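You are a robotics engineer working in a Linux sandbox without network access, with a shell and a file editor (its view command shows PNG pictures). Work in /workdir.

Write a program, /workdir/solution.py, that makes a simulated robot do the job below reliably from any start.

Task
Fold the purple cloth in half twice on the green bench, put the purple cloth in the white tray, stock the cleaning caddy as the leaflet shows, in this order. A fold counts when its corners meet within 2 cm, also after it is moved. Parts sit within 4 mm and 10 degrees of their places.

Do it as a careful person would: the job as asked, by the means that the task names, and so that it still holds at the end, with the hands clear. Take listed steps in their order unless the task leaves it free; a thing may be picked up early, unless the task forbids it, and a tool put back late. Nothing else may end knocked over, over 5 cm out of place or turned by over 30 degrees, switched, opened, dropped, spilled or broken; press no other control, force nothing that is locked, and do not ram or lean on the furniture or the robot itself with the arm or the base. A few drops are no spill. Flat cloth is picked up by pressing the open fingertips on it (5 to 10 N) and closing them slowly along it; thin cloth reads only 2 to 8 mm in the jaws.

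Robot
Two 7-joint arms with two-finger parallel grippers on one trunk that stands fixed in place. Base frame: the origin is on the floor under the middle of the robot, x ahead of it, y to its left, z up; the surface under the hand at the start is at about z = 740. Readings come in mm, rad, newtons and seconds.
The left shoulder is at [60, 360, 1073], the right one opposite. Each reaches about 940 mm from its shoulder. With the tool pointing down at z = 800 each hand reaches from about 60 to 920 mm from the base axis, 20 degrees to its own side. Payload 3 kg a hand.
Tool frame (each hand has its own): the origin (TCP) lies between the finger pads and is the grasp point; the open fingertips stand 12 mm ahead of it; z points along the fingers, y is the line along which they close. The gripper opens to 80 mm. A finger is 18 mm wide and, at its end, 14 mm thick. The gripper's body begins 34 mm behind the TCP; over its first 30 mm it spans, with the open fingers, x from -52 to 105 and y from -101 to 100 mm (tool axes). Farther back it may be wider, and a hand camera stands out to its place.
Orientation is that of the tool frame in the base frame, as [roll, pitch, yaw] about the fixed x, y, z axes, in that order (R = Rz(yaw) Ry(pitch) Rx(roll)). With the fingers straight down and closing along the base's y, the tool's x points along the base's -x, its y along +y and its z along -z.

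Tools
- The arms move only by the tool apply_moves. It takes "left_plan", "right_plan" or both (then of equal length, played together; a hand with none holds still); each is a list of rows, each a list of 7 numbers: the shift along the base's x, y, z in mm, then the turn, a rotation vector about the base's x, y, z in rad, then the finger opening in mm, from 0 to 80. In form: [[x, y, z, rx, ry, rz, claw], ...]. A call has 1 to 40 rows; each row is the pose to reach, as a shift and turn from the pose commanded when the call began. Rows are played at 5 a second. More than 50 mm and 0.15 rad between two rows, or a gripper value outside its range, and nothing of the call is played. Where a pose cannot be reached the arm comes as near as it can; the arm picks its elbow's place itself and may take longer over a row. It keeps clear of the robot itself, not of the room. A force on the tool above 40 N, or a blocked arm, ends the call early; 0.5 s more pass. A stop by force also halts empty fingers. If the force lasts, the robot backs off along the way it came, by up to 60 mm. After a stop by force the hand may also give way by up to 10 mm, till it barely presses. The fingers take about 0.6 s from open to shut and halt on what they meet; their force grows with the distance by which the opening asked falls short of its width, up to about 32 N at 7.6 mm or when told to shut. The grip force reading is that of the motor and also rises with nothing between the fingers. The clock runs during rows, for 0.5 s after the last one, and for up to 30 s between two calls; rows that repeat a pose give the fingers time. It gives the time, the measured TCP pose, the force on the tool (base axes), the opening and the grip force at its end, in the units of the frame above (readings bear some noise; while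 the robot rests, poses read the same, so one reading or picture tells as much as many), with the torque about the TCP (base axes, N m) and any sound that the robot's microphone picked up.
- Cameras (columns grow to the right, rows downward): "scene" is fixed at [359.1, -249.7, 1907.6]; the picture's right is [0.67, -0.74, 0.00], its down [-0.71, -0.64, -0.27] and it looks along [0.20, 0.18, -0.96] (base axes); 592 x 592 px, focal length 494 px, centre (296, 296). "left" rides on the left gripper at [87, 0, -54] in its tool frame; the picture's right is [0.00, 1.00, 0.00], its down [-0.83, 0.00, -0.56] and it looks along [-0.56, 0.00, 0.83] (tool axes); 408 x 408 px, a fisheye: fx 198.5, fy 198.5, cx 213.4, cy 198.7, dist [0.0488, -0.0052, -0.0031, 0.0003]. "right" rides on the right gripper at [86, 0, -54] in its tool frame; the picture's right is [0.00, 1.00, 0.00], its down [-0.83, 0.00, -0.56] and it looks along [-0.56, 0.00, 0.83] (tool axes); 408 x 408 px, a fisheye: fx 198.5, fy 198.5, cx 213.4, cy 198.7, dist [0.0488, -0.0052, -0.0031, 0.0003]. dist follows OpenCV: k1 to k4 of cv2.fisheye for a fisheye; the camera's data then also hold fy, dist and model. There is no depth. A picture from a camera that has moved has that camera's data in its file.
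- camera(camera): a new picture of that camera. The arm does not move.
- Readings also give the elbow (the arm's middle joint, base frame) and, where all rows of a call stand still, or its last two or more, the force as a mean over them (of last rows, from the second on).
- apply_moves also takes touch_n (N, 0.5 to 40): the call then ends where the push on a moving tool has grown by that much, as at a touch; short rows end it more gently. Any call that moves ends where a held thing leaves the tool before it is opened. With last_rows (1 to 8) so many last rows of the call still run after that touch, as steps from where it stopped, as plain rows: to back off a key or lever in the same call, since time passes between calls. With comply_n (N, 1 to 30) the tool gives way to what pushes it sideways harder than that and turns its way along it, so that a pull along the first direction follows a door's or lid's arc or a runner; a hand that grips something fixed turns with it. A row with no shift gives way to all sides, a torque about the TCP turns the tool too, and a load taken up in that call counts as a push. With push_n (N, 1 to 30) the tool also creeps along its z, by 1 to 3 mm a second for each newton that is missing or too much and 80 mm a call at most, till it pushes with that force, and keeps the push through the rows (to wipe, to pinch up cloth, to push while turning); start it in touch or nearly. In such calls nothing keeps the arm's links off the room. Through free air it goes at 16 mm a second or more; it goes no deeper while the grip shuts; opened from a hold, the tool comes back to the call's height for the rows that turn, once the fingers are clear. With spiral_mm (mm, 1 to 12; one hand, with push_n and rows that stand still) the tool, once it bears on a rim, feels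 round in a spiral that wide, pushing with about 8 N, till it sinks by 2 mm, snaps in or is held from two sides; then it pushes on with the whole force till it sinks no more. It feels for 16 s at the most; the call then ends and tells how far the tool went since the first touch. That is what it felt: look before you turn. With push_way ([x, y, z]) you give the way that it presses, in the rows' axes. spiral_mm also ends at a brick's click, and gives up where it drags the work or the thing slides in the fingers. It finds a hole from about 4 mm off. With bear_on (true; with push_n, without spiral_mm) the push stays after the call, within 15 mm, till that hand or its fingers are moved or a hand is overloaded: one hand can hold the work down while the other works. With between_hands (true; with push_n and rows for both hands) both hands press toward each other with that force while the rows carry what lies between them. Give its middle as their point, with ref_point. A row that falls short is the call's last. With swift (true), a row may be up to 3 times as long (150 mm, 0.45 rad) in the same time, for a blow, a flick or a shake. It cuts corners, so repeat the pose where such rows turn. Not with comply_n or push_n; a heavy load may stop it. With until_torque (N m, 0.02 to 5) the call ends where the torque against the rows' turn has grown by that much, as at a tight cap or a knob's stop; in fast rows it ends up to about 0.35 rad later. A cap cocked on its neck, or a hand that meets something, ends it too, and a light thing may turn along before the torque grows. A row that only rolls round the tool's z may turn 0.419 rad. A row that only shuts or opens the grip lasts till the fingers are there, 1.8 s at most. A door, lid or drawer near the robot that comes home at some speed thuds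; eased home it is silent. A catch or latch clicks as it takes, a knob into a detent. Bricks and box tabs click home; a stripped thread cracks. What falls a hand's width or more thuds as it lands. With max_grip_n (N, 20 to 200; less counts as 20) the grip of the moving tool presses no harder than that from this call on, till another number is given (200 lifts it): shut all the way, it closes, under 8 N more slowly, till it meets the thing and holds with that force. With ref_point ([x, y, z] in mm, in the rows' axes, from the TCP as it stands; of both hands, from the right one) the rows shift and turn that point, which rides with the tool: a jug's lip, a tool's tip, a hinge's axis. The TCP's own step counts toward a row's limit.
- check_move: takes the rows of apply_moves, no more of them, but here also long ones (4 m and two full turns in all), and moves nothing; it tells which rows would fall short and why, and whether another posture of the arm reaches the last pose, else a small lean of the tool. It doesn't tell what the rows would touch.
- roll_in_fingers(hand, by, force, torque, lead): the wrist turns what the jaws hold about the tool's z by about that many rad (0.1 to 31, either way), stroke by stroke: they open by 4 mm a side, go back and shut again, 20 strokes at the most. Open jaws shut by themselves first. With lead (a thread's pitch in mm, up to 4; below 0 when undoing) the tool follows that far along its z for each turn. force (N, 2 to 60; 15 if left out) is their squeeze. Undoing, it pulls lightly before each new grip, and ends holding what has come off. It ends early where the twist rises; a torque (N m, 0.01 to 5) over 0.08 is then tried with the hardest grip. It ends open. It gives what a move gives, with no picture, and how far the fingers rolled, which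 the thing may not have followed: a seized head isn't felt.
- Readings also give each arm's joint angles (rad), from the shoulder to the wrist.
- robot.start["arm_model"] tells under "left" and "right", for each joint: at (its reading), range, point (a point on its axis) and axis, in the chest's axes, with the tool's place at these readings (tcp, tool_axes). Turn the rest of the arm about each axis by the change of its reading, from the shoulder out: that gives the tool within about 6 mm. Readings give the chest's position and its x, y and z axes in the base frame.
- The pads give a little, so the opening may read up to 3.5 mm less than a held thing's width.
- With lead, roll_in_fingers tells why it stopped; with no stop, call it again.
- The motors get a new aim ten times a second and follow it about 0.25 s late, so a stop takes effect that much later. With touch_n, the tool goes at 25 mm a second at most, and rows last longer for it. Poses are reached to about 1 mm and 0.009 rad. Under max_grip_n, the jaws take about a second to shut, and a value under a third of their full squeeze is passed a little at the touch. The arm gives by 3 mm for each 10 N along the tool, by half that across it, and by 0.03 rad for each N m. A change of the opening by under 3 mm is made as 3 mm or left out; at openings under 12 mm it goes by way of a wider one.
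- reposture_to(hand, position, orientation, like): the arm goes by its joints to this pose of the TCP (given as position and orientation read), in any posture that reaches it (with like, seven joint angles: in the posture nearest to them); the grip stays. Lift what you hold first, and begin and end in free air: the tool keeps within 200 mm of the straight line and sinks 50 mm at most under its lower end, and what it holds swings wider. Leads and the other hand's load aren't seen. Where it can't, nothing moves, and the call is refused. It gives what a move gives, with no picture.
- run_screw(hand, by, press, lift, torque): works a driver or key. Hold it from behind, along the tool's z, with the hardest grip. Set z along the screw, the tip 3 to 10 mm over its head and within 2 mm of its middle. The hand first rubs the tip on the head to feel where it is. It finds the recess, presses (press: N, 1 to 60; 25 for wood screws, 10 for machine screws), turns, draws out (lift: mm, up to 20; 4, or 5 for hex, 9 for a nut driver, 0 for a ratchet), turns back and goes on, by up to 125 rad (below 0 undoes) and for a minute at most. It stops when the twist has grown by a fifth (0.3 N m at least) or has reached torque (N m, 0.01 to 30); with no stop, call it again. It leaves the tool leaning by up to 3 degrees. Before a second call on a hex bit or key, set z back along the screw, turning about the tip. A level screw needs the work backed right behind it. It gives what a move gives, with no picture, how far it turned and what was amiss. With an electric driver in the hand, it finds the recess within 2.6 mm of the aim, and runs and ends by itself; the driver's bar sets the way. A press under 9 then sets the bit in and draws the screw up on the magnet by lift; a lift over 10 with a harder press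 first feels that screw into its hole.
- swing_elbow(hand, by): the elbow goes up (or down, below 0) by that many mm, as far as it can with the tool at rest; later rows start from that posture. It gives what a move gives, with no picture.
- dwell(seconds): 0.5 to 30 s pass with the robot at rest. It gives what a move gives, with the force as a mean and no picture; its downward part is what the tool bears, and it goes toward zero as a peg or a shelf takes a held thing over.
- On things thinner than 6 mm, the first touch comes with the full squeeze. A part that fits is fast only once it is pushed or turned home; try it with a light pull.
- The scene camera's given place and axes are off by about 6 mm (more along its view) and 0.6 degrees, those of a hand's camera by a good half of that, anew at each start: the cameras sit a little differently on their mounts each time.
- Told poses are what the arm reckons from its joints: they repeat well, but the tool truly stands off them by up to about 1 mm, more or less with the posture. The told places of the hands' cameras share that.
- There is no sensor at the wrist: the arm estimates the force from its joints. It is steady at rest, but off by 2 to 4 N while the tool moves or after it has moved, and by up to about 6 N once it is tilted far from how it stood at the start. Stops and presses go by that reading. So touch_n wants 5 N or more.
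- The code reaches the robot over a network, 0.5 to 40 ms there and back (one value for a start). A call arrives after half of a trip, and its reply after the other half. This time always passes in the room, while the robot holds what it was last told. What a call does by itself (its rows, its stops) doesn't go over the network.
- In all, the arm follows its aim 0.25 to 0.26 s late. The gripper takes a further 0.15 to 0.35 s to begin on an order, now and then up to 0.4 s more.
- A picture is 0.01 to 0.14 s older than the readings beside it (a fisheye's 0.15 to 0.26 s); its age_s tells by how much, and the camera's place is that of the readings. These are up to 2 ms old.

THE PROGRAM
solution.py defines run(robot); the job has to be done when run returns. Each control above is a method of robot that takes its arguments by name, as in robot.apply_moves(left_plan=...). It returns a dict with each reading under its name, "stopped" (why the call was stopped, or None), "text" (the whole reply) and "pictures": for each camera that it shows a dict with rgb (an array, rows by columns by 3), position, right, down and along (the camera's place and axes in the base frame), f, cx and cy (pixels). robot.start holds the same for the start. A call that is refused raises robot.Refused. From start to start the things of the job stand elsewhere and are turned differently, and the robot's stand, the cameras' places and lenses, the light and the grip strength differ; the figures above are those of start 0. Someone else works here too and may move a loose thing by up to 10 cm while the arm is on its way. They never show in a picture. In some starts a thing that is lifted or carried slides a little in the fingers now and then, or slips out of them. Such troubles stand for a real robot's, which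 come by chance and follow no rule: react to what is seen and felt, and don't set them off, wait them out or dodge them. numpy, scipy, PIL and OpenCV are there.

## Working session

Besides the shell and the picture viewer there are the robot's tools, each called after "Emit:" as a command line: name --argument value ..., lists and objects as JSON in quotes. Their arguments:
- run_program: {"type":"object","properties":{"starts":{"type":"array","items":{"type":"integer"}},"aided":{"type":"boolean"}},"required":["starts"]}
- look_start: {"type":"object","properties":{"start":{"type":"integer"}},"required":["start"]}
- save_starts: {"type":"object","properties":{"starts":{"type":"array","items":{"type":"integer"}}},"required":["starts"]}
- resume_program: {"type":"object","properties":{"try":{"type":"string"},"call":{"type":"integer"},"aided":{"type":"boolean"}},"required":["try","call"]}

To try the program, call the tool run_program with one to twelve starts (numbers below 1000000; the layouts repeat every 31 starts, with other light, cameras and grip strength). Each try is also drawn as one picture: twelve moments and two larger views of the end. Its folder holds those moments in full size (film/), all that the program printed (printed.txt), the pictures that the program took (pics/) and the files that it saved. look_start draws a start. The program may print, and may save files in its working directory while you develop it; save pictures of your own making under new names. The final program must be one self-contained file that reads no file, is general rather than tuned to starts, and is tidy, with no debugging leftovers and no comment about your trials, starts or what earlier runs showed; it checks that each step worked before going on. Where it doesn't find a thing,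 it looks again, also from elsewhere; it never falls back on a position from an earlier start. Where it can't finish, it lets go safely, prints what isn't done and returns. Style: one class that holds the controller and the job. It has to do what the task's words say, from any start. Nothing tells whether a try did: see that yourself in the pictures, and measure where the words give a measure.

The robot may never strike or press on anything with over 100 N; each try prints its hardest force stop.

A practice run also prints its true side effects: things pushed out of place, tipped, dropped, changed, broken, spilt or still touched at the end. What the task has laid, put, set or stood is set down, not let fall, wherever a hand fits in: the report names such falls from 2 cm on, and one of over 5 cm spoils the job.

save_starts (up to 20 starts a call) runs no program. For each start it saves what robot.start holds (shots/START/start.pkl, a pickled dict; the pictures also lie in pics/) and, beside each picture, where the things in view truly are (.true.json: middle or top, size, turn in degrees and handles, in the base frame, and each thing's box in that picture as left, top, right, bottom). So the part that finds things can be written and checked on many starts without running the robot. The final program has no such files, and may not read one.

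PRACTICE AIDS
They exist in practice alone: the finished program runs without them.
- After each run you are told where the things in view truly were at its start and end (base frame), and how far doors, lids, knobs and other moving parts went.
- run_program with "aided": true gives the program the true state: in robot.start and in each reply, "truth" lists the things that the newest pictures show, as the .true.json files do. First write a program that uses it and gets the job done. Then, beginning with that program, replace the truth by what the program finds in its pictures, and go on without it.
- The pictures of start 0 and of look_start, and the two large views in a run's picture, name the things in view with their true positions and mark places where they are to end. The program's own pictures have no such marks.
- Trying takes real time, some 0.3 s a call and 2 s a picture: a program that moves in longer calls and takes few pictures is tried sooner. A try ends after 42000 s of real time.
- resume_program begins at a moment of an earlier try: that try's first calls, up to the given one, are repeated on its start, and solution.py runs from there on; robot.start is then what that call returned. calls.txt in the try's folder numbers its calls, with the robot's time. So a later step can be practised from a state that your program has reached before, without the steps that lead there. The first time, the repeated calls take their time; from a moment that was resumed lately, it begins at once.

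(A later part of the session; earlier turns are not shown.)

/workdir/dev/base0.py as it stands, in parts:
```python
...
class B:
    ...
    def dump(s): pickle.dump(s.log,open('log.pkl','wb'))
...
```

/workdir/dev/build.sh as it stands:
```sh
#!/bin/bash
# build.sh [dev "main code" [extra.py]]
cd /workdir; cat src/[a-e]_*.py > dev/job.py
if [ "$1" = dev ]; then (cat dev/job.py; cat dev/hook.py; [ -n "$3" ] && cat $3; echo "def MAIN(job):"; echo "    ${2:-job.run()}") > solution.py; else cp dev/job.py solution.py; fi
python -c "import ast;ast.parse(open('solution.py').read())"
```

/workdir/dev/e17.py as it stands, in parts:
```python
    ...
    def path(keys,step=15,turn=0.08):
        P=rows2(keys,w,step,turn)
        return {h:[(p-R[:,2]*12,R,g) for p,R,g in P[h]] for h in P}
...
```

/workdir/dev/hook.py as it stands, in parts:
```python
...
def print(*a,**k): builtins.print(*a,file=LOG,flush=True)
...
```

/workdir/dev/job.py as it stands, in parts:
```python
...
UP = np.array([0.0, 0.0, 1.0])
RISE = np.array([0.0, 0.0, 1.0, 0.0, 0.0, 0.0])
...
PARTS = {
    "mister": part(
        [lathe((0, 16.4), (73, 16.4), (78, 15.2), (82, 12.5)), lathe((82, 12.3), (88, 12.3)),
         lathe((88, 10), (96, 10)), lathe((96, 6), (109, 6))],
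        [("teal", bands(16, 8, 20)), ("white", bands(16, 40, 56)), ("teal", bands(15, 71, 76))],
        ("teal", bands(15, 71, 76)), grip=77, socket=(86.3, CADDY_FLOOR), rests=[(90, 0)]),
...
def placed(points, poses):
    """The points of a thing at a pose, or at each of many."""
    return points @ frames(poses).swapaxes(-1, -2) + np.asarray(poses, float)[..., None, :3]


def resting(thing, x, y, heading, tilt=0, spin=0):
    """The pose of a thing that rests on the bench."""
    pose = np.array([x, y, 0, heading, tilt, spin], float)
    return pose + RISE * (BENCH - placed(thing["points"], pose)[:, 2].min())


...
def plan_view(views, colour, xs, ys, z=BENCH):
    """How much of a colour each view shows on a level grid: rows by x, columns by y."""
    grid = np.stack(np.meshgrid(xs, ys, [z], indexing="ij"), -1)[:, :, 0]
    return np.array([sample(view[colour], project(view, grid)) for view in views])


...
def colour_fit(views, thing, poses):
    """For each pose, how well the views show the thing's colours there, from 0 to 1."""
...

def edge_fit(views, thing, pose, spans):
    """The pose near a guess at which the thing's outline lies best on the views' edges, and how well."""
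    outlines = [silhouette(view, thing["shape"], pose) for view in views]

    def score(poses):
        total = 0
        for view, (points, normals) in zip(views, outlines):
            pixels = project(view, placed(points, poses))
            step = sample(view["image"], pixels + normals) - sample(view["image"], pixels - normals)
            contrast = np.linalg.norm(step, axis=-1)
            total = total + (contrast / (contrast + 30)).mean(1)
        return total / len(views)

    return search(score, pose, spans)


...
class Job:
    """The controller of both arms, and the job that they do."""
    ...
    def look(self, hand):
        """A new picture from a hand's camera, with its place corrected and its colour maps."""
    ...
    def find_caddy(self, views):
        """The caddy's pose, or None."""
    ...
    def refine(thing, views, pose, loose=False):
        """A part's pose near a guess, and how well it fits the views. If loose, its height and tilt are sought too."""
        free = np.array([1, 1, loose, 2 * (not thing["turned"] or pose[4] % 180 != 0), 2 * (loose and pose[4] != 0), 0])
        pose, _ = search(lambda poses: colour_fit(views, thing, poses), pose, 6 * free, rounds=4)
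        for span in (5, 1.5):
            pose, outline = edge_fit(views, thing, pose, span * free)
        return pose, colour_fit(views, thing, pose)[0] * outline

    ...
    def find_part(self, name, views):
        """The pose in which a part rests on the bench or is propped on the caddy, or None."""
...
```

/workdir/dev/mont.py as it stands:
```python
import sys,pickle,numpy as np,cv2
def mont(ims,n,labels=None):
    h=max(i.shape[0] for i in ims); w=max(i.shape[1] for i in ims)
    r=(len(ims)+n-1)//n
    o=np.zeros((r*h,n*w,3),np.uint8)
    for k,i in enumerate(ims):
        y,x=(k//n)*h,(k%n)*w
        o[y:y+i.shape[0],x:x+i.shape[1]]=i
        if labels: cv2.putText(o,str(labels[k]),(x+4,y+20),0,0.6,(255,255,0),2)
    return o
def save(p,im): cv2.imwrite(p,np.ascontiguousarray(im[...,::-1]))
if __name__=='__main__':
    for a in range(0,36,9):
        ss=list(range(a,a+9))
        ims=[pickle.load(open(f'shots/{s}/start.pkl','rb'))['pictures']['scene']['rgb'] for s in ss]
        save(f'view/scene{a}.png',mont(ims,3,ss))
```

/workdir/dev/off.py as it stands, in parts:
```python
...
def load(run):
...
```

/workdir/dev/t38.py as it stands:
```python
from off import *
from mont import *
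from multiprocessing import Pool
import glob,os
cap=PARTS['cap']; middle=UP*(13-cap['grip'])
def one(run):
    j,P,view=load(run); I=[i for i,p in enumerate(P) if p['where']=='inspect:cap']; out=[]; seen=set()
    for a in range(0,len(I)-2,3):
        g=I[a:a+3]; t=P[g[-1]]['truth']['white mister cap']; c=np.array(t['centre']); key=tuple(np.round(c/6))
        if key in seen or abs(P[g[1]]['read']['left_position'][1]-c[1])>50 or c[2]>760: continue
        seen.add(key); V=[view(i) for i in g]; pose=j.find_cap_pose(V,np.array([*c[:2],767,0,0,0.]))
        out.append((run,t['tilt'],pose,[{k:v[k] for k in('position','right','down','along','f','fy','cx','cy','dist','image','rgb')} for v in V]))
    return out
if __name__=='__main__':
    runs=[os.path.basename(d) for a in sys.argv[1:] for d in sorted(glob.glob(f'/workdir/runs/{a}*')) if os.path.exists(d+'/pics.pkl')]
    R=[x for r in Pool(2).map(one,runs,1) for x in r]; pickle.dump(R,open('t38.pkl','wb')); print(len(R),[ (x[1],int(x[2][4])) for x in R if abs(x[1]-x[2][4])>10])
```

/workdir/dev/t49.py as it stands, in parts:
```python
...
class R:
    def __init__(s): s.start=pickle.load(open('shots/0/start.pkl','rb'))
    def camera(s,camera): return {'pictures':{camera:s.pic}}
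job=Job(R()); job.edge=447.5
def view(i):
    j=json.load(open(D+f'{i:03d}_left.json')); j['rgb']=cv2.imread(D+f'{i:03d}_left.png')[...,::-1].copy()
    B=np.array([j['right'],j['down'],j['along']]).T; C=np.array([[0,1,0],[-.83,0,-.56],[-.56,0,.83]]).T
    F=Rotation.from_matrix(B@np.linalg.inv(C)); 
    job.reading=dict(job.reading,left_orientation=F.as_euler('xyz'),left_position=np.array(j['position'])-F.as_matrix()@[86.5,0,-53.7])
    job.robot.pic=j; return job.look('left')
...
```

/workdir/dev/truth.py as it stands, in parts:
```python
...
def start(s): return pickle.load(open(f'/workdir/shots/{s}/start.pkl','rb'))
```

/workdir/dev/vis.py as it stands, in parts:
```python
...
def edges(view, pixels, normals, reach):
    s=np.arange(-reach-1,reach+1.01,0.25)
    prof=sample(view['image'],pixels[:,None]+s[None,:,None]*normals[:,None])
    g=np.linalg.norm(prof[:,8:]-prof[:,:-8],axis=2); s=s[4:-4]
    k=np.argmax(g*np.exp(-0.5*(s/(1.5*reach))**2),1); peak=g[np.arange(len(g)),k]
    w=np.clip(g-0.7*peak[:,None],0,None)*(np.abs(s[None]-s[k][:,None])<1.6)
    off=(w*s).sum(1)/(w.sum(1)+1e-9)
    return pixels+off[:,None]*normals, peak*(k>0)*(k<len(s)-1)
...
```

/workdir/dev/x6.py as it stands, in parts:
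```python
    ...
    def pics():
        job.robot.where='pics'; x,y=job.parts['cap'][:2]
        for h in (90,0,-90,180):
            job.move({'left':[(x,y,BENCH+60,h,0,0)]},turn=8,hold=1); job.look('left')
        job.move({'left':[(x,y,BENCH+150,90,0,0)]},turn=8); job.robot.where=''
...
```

```bash
cd /workdir && sed -i "s/^job.aim.*/job.aim['left']=Rotation.from_rotvec(np.radians([-0.3,0.05,0])).as_matrix(); print(job.mount)/" dev/t49.py && timeout 550 python dev/t49.py
```

```text
{'left': array([ 4.2, -1. ,  0.6])}
438 flat [550.  132.5 746.   91.   90.    0. ] 0.2 prop [548.6 130.1 756.5  93.3  70.6   0. ] 0.25
    inspect False [555.8 131.1 746.   82.1  90.    0. ] 0.16 [0.4399999976158142]
    inspect True [547.9 133.  746.9  97.9  86.5   0. ] 0.15 [0.4000000059604645]
456 flat [549.7 132.4 746.   91.4  90.    0. ] 0.21 prop [547.9 130.5 756.1  94.9  73.2   0. ] 0.24
    inspect False [555.4 144.6 746.   91.6  90.    0. ] 0.18 [0.6499999761581421]
    inspect True [551.2 133.  759.3  88.9  73.9   0. ] 0.26 [0.6299999952316284]
473 flat [548.8 132.5 746.   92.9  90.    0. ] 0.2 prop [549.2 130.7 757.5  93.1  70.8   0. ] 0.24
    inspect False [548.8 134.8 746.   93.9  90.    0. ] 0.15 [0.4000000059604645]
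    inspect True [552.  134.4 760.   87.6  75.6   0. ] 0.27 [0.6299999952316284]
491 flat [548.7 132.3 746.   92.7  90.    0. ] 0.2 prop [548.6 130.  757.4  93.3  70.5   0. ] 0.25
    inspect False [556.  131.  746.   81.5  90.    0. ] 0.18 [0.4699999988079071]
    inspect True [548.4 134.9 743.9  92.7  97.    0. ] 0.15 [0.4000000059604645]
508 flat [548.3 131.6 746.   92.5  90.    0. ] 0.19 prop [549.5 137.5 766.8  90.4  70.5   0. ] 0.22
    inspect False [557.5 132.  746.   80.4  90.    0. ] 0.16 [0.41999998688697815]
    inspect True [553.2 127.  755.2  88.5  68.7   0. ] 0.32 [0.699999988079071]
526 flat [548.9 132.9 746.   92.3  90.    0. ] 0.2 prop [550.  127.9 769.8  91.2  55.1   0. ] 0.39
    inspect False [550.  128.1 769.8  90.   55.1   0. ] 0.57 [1.0]
    inspect True [550.  128.2 769.7  90.1  54.8   0. ] 0.57 [1.0]
```

```bash
cd /workdir && cat > dev/t50.py <<'E'
from t49 import *
ids=[438,440,442,444,446,449,451,453,456,458,460,462,464,466,468,470,473,475,477,479,482,484,486,488,491,493,495,497,499,501,503,505,508,510,513,515,517,519,521,523,526,528,530,532,534,536,538,540]
for k in (0,8,16,32):
    V=[view(i) for i in ids[k:k+5]]
    job.caddy=job.find_caddy(V[:2]); x,y=job.caddy[:2]; n='squeegee'; thing=PARTS[n]
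    colour,spots=thing['spots'][0]; xs,ys=x+np.arange(-110,110,5),y+np.arange(-190,190,5); G=[]
    for tilt,spin,height in product((0,25,50,70,90,110,130),[0],(3,18,34)):
        poses=np.array([resting(thing,0,0,h,tilt,spin)+RISE*height for h in range(0,360,15)])
        anchors=placed(np.median(spots[:,2])*UP[None],poses)[:,0]
        shares=plan_view(V,colour,xs,ys,anchors[0,2]).mean(0); poses[:,:2]-=anchors[:,:2]
        poses=[p+[xs[i],ys[j],0,0,0,0] for i,j in np.argwhere(shares>0.45*shares.max()) for p in poses]
        f=colour_fit(V,thing,poses); G.append((f.max(),height,poses[np.argmax(f)]))
    t=time.time()
    for f,h,p in sorted(G,key=lambda g:-g[0])[:9]:
        c=sorted(V,key=lambda v:-colour_fit([v],thing,p)[0])[:4]
        r=job.refine(thing,c,p,True); r2=job.refine(thing,c,r[0],True); print(ids[k],round(f,2),h,p[:5],'->',r[0][:5],round(r[1],2),'->',r2[0][:5],round(r2[1],2))
    print(time.time()-t)
E
cd dev && sed -i "s#D='runs#D='/workdir/runs#; s#open('shots#open('/workdir/shots#" t49.py && timeout 550 python t50.py
```

```text
{'left': array([ 4.2, -1. ,  0.6])}
438 0.58 3 [552.5 127.4 764.4  90.   70. ] -> [550.1 119.3 768.9  90.7  45.7] 0.21 -> [550.1 119.3 768.9  90.7  45.7] 0.21
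438 0.53 3 [552.5 128.2 777.2  90.   50. ] -> [550.1 119.3 768.8  90.7  45.7] 0.21 -> [550.1 119.3 768.9  90.7  45.7] 0.21
438 0.45 18 [552.5 143.8 764.   90.   90. ] -> [550.3 139.  767.7  90.1  69.4] 0.21 -> [550.2 139.  768.1  90.6  69.2] 0.21
438 0.44 3 [552.5 128.8 749.   90.   90. ] -> [548.6 130.1 756.5  93.3  70.6] 0.25 -> [550.1 119.3 768.9  90.7  45.7] 0.21
438 0.42 3 [552.5 132.4 750.7  90.  110. ] -> [548.6 130.1 756.6  93.3  70.5] 0.25 -> [550.1 119.3 768.9  90.7  45.7] 0.21
438 0.41 18 [558.3 141.6 779.4  75.   70. ] -> [549.7 139.1 767.5  91.4  69.5] 0.21 -> [550.3 136.  764.9  90.2  70.5] 0.18
438 0.4 18 [552.5 147.4 765.7  90.  110. ] -> [549.6 140.5 762.4  91.6  77.4] 0.22 -> [550.3 136.1 764.9  90.2  70.4] 0.18
438 0.4 18 [547.5 148.2 792.2  90.   50. ] -> [548.9 143.2 773.3  92.3  67. ] 0.21 -> [550.3 139.  767.7  90.1  69.4] 0.21
438 0.38 3 [552.5 130.  787.2  90.   25. ] -> [550.  119.5 770.7  90.5  44.1] 0.21 -> [550.1 119.3 768.9  90.7  45.7] 0.21
5.556408643722534
456 0.57 3 [548.1 127.  764.4  90.   70. ] -> [550.5 119.1 769.2  90.6  45.9] 0.21 -> [550.5 119.1 769.1  90.5  45.9] 0.21
456 0.53 3 [548.1 127.8 777.2  90.   50. ] -> [550.5 119.1 769.1  90.6  45.9] 0.21 -> [550.5 119.1 769.1  90.5  45.9] 0.21
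456 0.45 18 [541.9 142.6 764.  105.   90. ] -> [550.4 138.7 768.2  90.4  69.2] 0.21 -> [550.4 138.7 768.3  90.4  69.2] 0.21
456 0.43 3 [553.1 128.5 749.   90.   90. ] -> [547.9 130.5 756.1  94.9  73.2] 0.24 -> [550.5 119.1 769.1  90.6  45.9] 0.21
456 0.42 3 [553.1 132.  750.7  90.  110. ] -> [548.6 129.8 757.3  93.5  70.5] 0.24 -> [550.5 119.1 769.1  90.6  45.9] 0.21
456 0.41 18 [548.1 147.  779.4  90.   70. ] -> [549.7 141.8 771.3  91.   68.4] 0.21 -> [550.4 138.7 768.2  90.5  69.2] 0.21
456 0.39 18 [548.1 147.8 792.2  90.   50. ] -> [549.1 143.6 774.3  92.1  66.8] 0.23 -> [551.  136.  789.7  88.6  43.1] 0.19
456 0.39 18 [553.1 147.  765.7  90.  110. ] -> [549.7 140.  762.4  91.5  77.8] 0.22 -> [550.4 138.7 768.2  90.5  69.3] 0.21
456 0.38 3 [553.1 129.6 787.2  90.   25. ] -> [550.2 119.2 770.   90.5  45.1] 0.21 -> [550.5 119.1 769.1  90.5  45.9] 0.21
5.691826343536377
473 0.57 3 [553.1 126.9 764.4  90.   70. ] -> [550.2 118.5 769.   91.6  45.6] 0.21 -> [550.2 118.5 769.   91.6  45.6] 0.21
473 0.53 3 [548.1 127.7 777.2  90.   50. ] -> [550.2 118.5 769.   91.6  45.6] 0.21 -> [550.2 118.5 769.   91.6  45.6] 0.21
473 0.45 18 [559.3 142.5 764.   75.   90. ] -> [550.3 138.7 767.6  90.6  69.5] 0.21 -> [550.3 138.7 767.6  90.6  69.5] 0.21
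473 0.43 3 [553.1 128.3 749.   90.   90. ] -> [549.2 130.7 757.5  93.1  70.8] 0.24 -> [550.2 118.6 769.1  91.6  45.6] 0.21
473 0.41 3 [553.1 131.9 750.7  90.  110. ] -> [547.7 130.5 755.5  95.5  73.1] 0.23 -> [550.2 118.6 769.1  91.6  45.5] 0.21
473 0.41 18 [542.2 146.1 779.4 105.   70. ] -> [549.6 146.4 774.5  90.3  69.1] 0.21 -> [550.3 139.1 771.2  89.3  66.7] 0.2
473 0.4 18 [542.2 146.1 765.7 105.  110. ] -> [550.  138.  763.1  91.1  74.4] 0.17 -> [550.4 138.7 767.8  90.5  69.4] 0.21
473 0.38 18 [548.1 147.7 792.2  90.   50. ] -> [550.  138.2 775.1  90.4  60.6] 0.2 -> [550.2 118.5 769.   91.6  45.6] 0.21
473 0.38 3 [553.1 129.5 787.2  90.   25. ] -> [550.  118.8 770.   91.6  45.1] 0.21 -> [550.2 118.5 769.   91.6  45.5] 0.21
5.608023166656494
508 0.56 3 [552.9 123.4 764.4  90.   70. ] -> [549.6 117.3 767.9  91.6  45.6] 0.22 -> [549.6 117.3 767.9  91.6  45.6] 0.22
508 0.48 3 [547.9 129.3 777.2  90.   50. ] -> [549.3 118.  769.2  92.2  45.1] 0.22 -> [549.5 117.3 767.9  91.7  45.6] 0.22
508 0.46 18 [541.7 144.1 764.  105.   90. ] -> [549.5 137.5 766.8  90.4  70.5] 0.22 -> [549.5 137.5 766.6  90.6  70.3] 0.22
508 0.45 3 [552.9 129.9 749.   90.   90. ] -> [549.6 117.3 767.9  91.6  45.6] 0.22 -> [549.6 117.3 767.9  91.6  45.6] 0.22
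508 0.45 18 [547.9 143.4 779.4  90.   70. ] -> [549.1 140.8 769.8  91.3  69.4] 0.21 -> [549.5 137.5 766.8  90.4  70.5] 0.22
508 0.41 3 [552.9 143.4 750.7  90.  110. ] -> [556.  137.8 756.3  80.7  83.2] 0.17 -> [549.3 137.7 763.3  90.9  74.7] 0.19
508 0.39 18 [542.1 142.7 765.7 105.  110. ] -> [549.6 137.5 766.9  90.5  70.4] 0.21 -> [549.5 137.5 766.6  90.6  70.3] 0.22
508 0.39 3 [552.9 126.  787.2  90.   25. ] -> [549.2 117.5 768.3  91.9  45.4] 0.21 -> [549.6 117.3 767.9  91.6  45.6] 0.22
508 0.38 18 [542.9 134.3 792.2  90.   50. ] -> [549.7 135.  788.4  90.7  42.3] 0.2 -> [549.  134.9 787.4  90.6  43.5] 0.21
5.384824991226196
```

```bash
cd /workdir/dev && wc -l off.py t38.py t41.py t4[2-7].py && cat off.py t41.py | cut -c1-220
```

```text
  16 off.py
  16 t38.py
  25 t41.py
  14 t42.py
  11 t43.py
  21 t44.py
  24 t45.py
   7 t46.py
  12 t47.py
 146 total
import sys,pickle,time; sys.path.insert(0,'/workdir/dev')
from job import *; import job as J; from truth import *
np.set_printoptions(precision=1,suppress=True,linewidth=190)
class R:
    Refused=KeyError
    def __init__(s,st): s.start=st
    def camera(s,camera): return {'pictures':{camera:s.pic}}
    def check_move(s,**k): return {'text':'every row is in reach'}
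def load(run):
    P=pickle.load(open(f'/workdir/runs/{run}/pics.pkl','rb')); r=R(start(0)); j=Job(r); j.edge=452.
    def view(i):
        p=P[i]; r.pic=p['pic']; j.reading=p['read']; v=j.look(p['cam']); v['rgb']=p['pic']['rgb']; return v
    for h in HANDS:
        for i,p in enumerate(P):
            if p['cam']==h: view(i); break
    return j,P,view
from off import *
from multiprocessing import Pool
import glob,os
def feat(view,pose):
    seen = edge_fit([view], PARTS["cap"], pose, (3, 3, 0, pose[4] / 30, 0, 0))[0]
    ray = view["position"] - placed(CAP_MIDDLE, seen)[0]; facing = frames(seen)[:, 2] @ ray / np.linalg.norm(ray)
    rings = [placed(CAP_MIDDLE + lathe((13 * np.sign(facing), radius)), seen) for radius in (4, 10,11.5,13)]
    middle,*rim = sample(view["image"], project(view, rings)).mean(-1) + 5
    return [int(100*x) for x in (abs(facing),np.percentile(rim[1],30)/middle.mean(),np.percentile(np.max(rim,0),30)/middle.mean(),np.median(np.max(rim,0))/middle.mean())]
def one(run):
    j,P,view=load(run); out=[]; seen=set()
    for i,p in enumerate(P):
        if p['where']!='take:cap' or P[i-1]['where']!='inspect:cap': continue
        t=p['truth']['white mister cap']; c=np.array(t['centre']); key=(*np.round(c/6),round(p['read']['left_orientation'][2]))
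        if key in seen or c[2]>760: continue
        if t['tilt']<5 and i%3: out.append((run,p['call'],t['tilt'],[view(k) for k in range(i-3,i)],c)); continue
        seen.add(key); out.append((run,p['call'],t['tilt'],[view(k) for k in range(i-3,i+1)],c))
    return [(r,k,t,[feat(v,pose) for v in V]) for r,k,t,V,c in out for pose in [j.find_cap_outline(V[:3],np.array([*c[:2],767,0,0,0.]))]]
if __name__=='__main__':
    runs=[os.path.basename(d) for a in sys.argv[1:] for d in sorted(glob.glob(f'/workdir/runs/{a}*')) if os.path.exists(d+'/pics.pkl')]
    R=[x for r in Pool(2).map(one,runs,1) for x in r]; pickle.dump(R,open('t41.pkl','wb'))
    for lab,sel in (('up',lambda t:t<5),('down',lambda t:t>150)):
        X=np.array([np.median(x[3][:3],0) for x in R if sel(x[2])]); print(lab,len(X)); print(np.percentile(X,[0,10,50,90,100],axis=0).T[1:])
    print([x[:3] for x in R if x[2]>150 and np.median(x[3][:3],0)[1]<110 or x[2]<5 and np.max(x[3][:3],0)[1]>105])
    print([x[3][3] for x in R if 5<x[2]<150])
```

```bash
cd /workdir/dev && cat > t51.py <<'E'
from off import *
import glob,os
from multiprocessing import Pool
N={'mister':'teal mister','blower':'red dust blower','brush':'yellow lens brush','swab tube':'blue swab tube','squeegee':'orange squeegee'}
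def one(run):
    try: P=pickle.load(open(f'/workdir/runs/{run}/pics.pkl','rb'))
    except Exception: return []
    out=[]; seen=set()
    for i,p in enumerate(P):
        if p['where']!='survey' or (i and P[i-1]['where']=='survey') or i+5>len(P) or any(q['where']!='survey' for q in P[i:i+5]): continue
        T=P[i+4]['truth']
        if 'cleaning caddy' not in T: continue
        cd=np.array(T['cleaning caddy']['centre'])
        for n,m in N.items():
            t=T.get(m)
            if not t or not any(m in q['fresh'] for q in P[i:i+5]): continue
            c=np.array(t['centre']); key=(n,*np.round(c/8))
            if key in seen or t['tilt']<12 or not np.all(np.abs(c-cd)[:2]<(95,175)): continue
            seen.add(key); first=next(q for q in P if q['cam']=='left')
            out.append(dict(run=run,call=p['call'],n=n,c=c,tilt=t['tilt'],P=[first]+P[i:i+5],after=[q for q in P[i+5:i+12] if q['where']=='inspect:'+n][:3]))
    return out
runs=[os.path.basename(d) for d in sorted(glob.glob('/workdir/runs/0[6-8]*'))]
Rs=[x for r in Pool(2).map(one,runs,1) for x in r]; pickle.dump(Rs,open('t51.pkl','wb'))
print(len(Rs),[(x['n'],x['tilt'],int(x['c'][2])) for x in Rs])
E
timeout 570 python t51.py; nproc
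```

```text
33 [('mister', 90, 756), ('brush', 88, 756), ('blower', 114, 766), ('blower', 112, 764), ('brush', 58, 774), ('brush', 61, 772), ('swab tube', 54, 772), ('swab tube', 60, 770), ('squeegee', 99, 749), ('squeegee', 61, 759), ('mister', 90, 756), ('mister', 90, 757), ('brush', 67, 768), ('brush', 84, 754), ('brush', 84, 754), ('brush', 89, 749), ('mister', 89, 757), ('blower', 78, 764), ('brush', 116, 769), ('brush', 117, 770), ('brush', 117, 770), ('blower', 78, 764), ('brush', 92, 782), ('brush', 89, 749), ('mister', 90, 790), ('mister', 90, 790), ('brush', 67, 767), ('swab tube', 89, 752), ('brush', 84, 754), ('swab tube', 89, 752), ('swab tube', 89, 752), ('brush', 89, 749), ('brush', 89, 749)]
2
```

```bash
cd /workdir && cp dev/job.py dev/job_old.py && python - <<'E'
def sub(f,a,b):
    s=open(f).read(); assert s.count(a)==1,(f,a,s.count(a)); open(f,'w').write(s.replace(a,b))
a='src/a_head.py'; d='src/d_caddy.py'
sub(a,'''def edge_fit(views, thing, pose, spans):
    """The pose near a guess at which the thing's outline lies best on the views' edges, and how well."""
''','''def edge_fit(views, thing, pose, spans, with_colours=False):
    """The pose near a guess at which the thing's outline lies best on the views' edges, and how well."""
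''')
sub(a,'''            total = total + (contrast / (contrast + 30)).mean(1)
        return total / len(views)
''','''            total = total + (contrast / (contrast + 30)).mean(1)
        return total / len(views) * (colour_fit(views, thing, poses) if with_colours else 1)
''')
sub(d,'''            pose, outline = edge_fit(views, thing, pose, span * free)
''','''            pose, outline = edge_fit(views, thing, pose, span * free, with_colours=loose and span > 2)
''')
E
bash dev/build.sh; cp dev/good_081.py solution.py; cd dev; cat > t52.py <<'E'
import sys,pickle,importlib,numpy as np
from multiprocessing import Pool
from truth import start
np.set_printoptions(precision=1,suppress=True,linewidth=190)
class R:
    Refused=KeyError
    def __init__(s,st): s.start=st
    def camera(s,camera): return {'pictures':{camera:s.pic}}
def one(x):
    o=f"{x['run']} {x['call']} {x['n']} {x['tilt']}"
    for m in sys.argv[2:]:
        J=importlib.import_module(m); r=R(start(0)); j=J.Job(r); j.edge=447.5; j.leaflet=(0,900)
        def view(p): r.pic=p['pic']; j.reading=p['read']; return j.look(p['cam'])
        V=[view(p) for p in x['P']][1:]; j.caddy=j.find_caddy(V[:2])
        if j.caddy is None: o+=' | nocaddy'; continue
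        p=j.find_part(x['n'],V); z=J.PARTS[x['n']]['points'][:,2]
        def err(p): return '%4.1f %3.0f'%(np.linalg.norm(J.placed(np.array([[0,0,(z.min()+z.max())/2]]),p)[0]-x['c']),p[4]-x['tilt'])
        o+=' | None' if p is None else ' | '+err(p)
        if p is not None and len(x['after'])==3:
            A=[view(q) for q in x['after']]
            for loose in (False,True):
                q,f=j.refine(J.PARTS[x['n']],A,p,loose); o+=' (%s f%.2f)'%(err(q),f)
    return o
for o in Pool(2).imap(one,pickle.load(open('t51.pkl','rb'))[eval('np.s_[%s]'%sys.argv[1])]): print(o,flush=True)
E
timeout 570 python t52.py : job_old job
```

```text
069_start1 164 mister 90 |  1.6   0 ( 1.7   0 f0.64) ( 1.7  -1 f0.64) |  1.6   0 ( 1.7   0 f0.64) ( 1.7  -1 f0.64)
069_start1 613 brush 88 |  7.1   1 ( 7.0   1 f0.12) ( 4.0   6 f0.18) |  7.1   1 ( 7.0   1 f0.12) ( 2.7   3 f0.18)
069_start11 737 blower 114 |  3.6   1 |  3.6   1
069_start11 833 blower 112 |  4.4  -4 |  4.4  -4
069_start11 833 brush 58 |  3.2  -0 |  3.2  -0
069_start11 929 brush 61 |  3.7  -1 |  3.7  -1
069_start11 929 swab tube 54 |  4.5  -2 |  4.5  -2
069_start11 1043 swab tube 60 |  4.4  -2 |  4.4  -2
069_start2 864 squeegee 99 | 30.3  -9 (27.1  -9 f0.17) ( 5.0 -31 f0.14) | 30.3  -9 (27.1  -9 f0.17) (18.5 -31 f0.22)
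069_start2 952 squeegee 61 |  2.7   6 ( 2.7   6 f0.49) ( 4.4 -10 f0.34) |  1.8  -3 ( 1.7  -3 f0.50) ( 1.6  -2 f0.52)
069_start29 164 mister 90 |  1.2   0 ( 1.0   0 f0.52) ( 1.0   1 f0.51) |  1.2   0 ( 1.0   0 f0.52) ( 1.0   1 f0.51)
069_start29 260 mister 90 |  1.9   0 ( 1.6   0 f0.53) ( 1.7   1 f0.56) |  1.9   0 ( 1.6   0 f0.53) ( 1.6   1 f0.56)
070_start1 558 brush 67 |  1.9  -1 ( 1.8  -1 f0.32) ( 2.1  -1 f0.33) |  2.5  -2 ( 2.5  -2 f0.34) ( 9.3  -4 f0.29)
070_start1 822 brush 84 |  4.9   5 ( 5.0   5 f0.19) ( 6.3   6 f0.20) |  4.9   5 ( 5.0   5 f0.19) (16.0  17 f0.24)
070_start1 881 brush 84 |  5.0   5 ( 5.0   5 f0.43) ( 1.6  -0 f0.47) |  5.0   5 ( 5.0   5 f0.43) ( 1.6  -0 f0.47)
070_start1 905 brush 89 |  1.0   0 ( 1.0   0 f0.51) ( 1.9  -0 f0.52) |  1.0   0 ( 1.0   0 f0.51) ( 1.9  -0 f0.52)
071_start1 198 mister 89 |  0.8   1 ( 0.7   1 f0.60) ( 0.9  -1 f0.60) |  0.8   1 ( 0.7   1 f0.60) ( 0.9  -1 f0.60)
071_start3 292 blower 78 |  1.1   1 ( 1.7   1 f0.49) ( 3.2   1 f0.57) |  1.1   1 ( 1.7   1 f0.49) ( 3.2   1 f0.57)
071_start3 446 brush 116 |  2.3  -0 ( 1.8  -0 f0.00) (21.3   2 f0.01) |  2.3   0 ( 1.8   0 f0.00) (11.9  -4 f0.00)
071_start3 619 brush 117 | 174.7 -68 (177.8 -68 f0.01) (185.2 -80 f0.13) | 174.6 -66 (174.1 -66 f0.00) (182.7 -77 f0.14)
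071_start3 773 brush 117 | nocaddy | nocaddy
071_start30 793 blower 78 |  1.5   1 ( 1.4   1 f0.57) ( 1.2   0 f0.58) |  1.5   1 ( 1.4   1 f0.57) ( 1.2   0 f0.58)
073_start3 807 brush 92 |  2.0   1 |  2.1   1
073_start6 600 brush 89 |  2.2   0 ( 1.7   0 f0.58) ( 2.3   1 f0.60) |  2.2   0 ( 1.7   0 f0.58) ( 2.3   1 f0.60)
075_start3 257 mister 90 |  3.1  -0 ( 3.0  -0 f0.64) ( 2.3  -0 f0.66) |  3.1  -0 ( 3.0  -0 f0.64) ( 2.3  -0 f0.66)
075_start3 281 mister 90 |  2.5   0 ( 2.6   0 f0.63) ( 2.4  -1 f0.64) |  2.5  -0 ( 2.6  -0 f0.63) ( 2.4  -1 f0.64)
075_start3 940 brush 67 |  2.4   0 ( 2.2   0 f0.50) ( 1.7   0 f0.50) |  2.4   0 ( 2.2   0 f0.50) ( 1.7   0 f0.50)
075_start3 1117 swab tube 89 |  0.9   1 ( 1.2   1 f0.58) ( 2.7  -0 f0.60) |  0.9   1 ( 1.2   1 f0.58) ( 2.7  -1 f0.60)
075_start9 532 brush 84 |  5.2   5 ( 5.7   5 f0.45) ( 1.2  -1 f0.51) |  5.2   5 ( 5.7   5 f0.45) ( 1.2  -1 f0.51)
075_start9 661 swab tube 89 |  2.1   1 ( 2.0   1 f0.55) ( 1.9  -1 f0.56) |  2.1   1 ( 2.0   1 f0.55) ( 1.9  -1 f0.56)
075_start9 718 swab tube 89 |  1.9   1 ( 1.6   1 f0.57) ( 1.7  -0 f0.57) |  1.9   1 ( 1.6   1 f0.57) ( 1.7  -0 f0.57)
079_start204 258 brush 89 |  0.9   0 ( 1.6   0 f0.56) ( 1.6  -0 f0.56) |  0.9   0 ( 1.6   0 f0.56) ( 1.6  -0 f0.56)
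079_start204 351 brush 89 |  0.3   0 ( 0.4   0 f0.60) ( 1.2  -0 f0.61) |  0.3   0 ( 0.4   0 f0.60) ( 1.2  -0 f0.61)
```

```bash
cd /workdir/dev && timeout 550 python t49.py
```

```text
{'left': array([ 4.2, -1. ,  0.6])}
438 flat [550.  132.5 746.   91.   90.    0. ] 0.2 prop [550.3 127.6 769.5  90.4  55.1   0. ] 0.39
    inspect False [550.  127.7 769.5  90.4  55.1   0. ] 0.55 [1.0]
    inspect True [550.  127.8 769.3  90.3  55.5   0. ] 0.55 [1.0]
456 flat [549.7 132.4 746.   91.4  90.    0. ] 0.21 prop [550.  127.5 770.9  90.8  54.6   0. ] 0.37
    inspect False [549.5 126.9 770.9  91.3  54.6   0. ] 0.51 [0.9700000286102295]
    inspect True [550.4 127.1 768.8  90.   55.5   0. ] 0.56 [1.0]
473 flat [548.8 132.5 746.   92.9  90.    0. ] 0.2 prop [550.  127.4 770.6  91.   54.4   0. ] 0.37
    inspect False [549.9 127.6 770.6  90.3  54.4   0. ] 0.56 [1.0]
    inspect True [549.8 127.6 770.7  90.3  54.5   0. ] 0.56 [1.0]
491 flat [548.7 132.3 746.   92.7  90.    0. ] 0.2 prop [550.1 127.3 770.7  90.7  54.3   0. ] 0.4
    inspect False [549.8 127.8 770.7  90.3  54.3   0. ] 0.56 [1.0]
    inspect True [550.  127.8 769.5  90.3  55.3   0. ] 0.57 [1.0]
508 flat [548.3 131.6 746.   92.5  90.    0. ] 0.19 prop [550.1 126.1 769.5  89.4  54.7   0. ] 0.37
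    inspect False [550.3 128.  769.5  90.   54.7   0. ] 0.55 [0.9900000095367432]
    inspect True [549.9 127.7 770.5  90.2  54.9   0. ] 0.56 [1.0]
526 flat [548.9 132.9 746.   92.3  90.    0. ] 0.2 prop [550.  127.9 769.8  91.2  55.1   0. ] 0.38
    inspect False [550.  128.1 769.8  90.   55.1   0. ] 0.57 [1.0]
    inspect True [550.  128.1 769.7  90.   54.8   0. ] 0.57 [1.0]
```

```bash
cd /workdir && python - <<'E'
f='src/a_head.py'; s=open(f).read()
a='''    """The pose near a guess at which the thing's outline lies best on the views' edges, and how well."""
'''
b='''    """The pose near a guess at which the thing's outline lies best on the views' edges, and how well.

    with_colours: its colours count too, so that the outline isn't drawn to a neighbour's edges.
    """
'''
assert s.count(a)==1; open(f,'w').write(s.replace(a,b))
E
bash dev/build.sh; diff dev/good_081.py solution.py; md5sum solution.py
```

```text
261,262c261,265
< def edge_fit(views, thing, pose, spans):
<     """The pose near a guess at which the thing's outline lies best on the views' edges, and how well."""
---
> def edge_fit(views, thing, pose, spans, with_colours=False):
>     """The pose near a guess at which the thing's outline lies best on the views' edges, and how well.
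> 
>     with_colours: its colours count too, so that the outline isn't drawn to a neighbour's edges.
>     """
272c275
<         return total / len(views)
---
>         return total / len(views) * (colour_fit(views, thing, poses) if with_colours else 1)
743c746
<             pose, outline = edge_fit(views, thing, pose, span * free)
---
>             pose, outline = edge_fit(views, thing, pose, span * free, with_colours=loose and span > 2)
8370b4b5879dde138259eb73115d898b  solution.py
```

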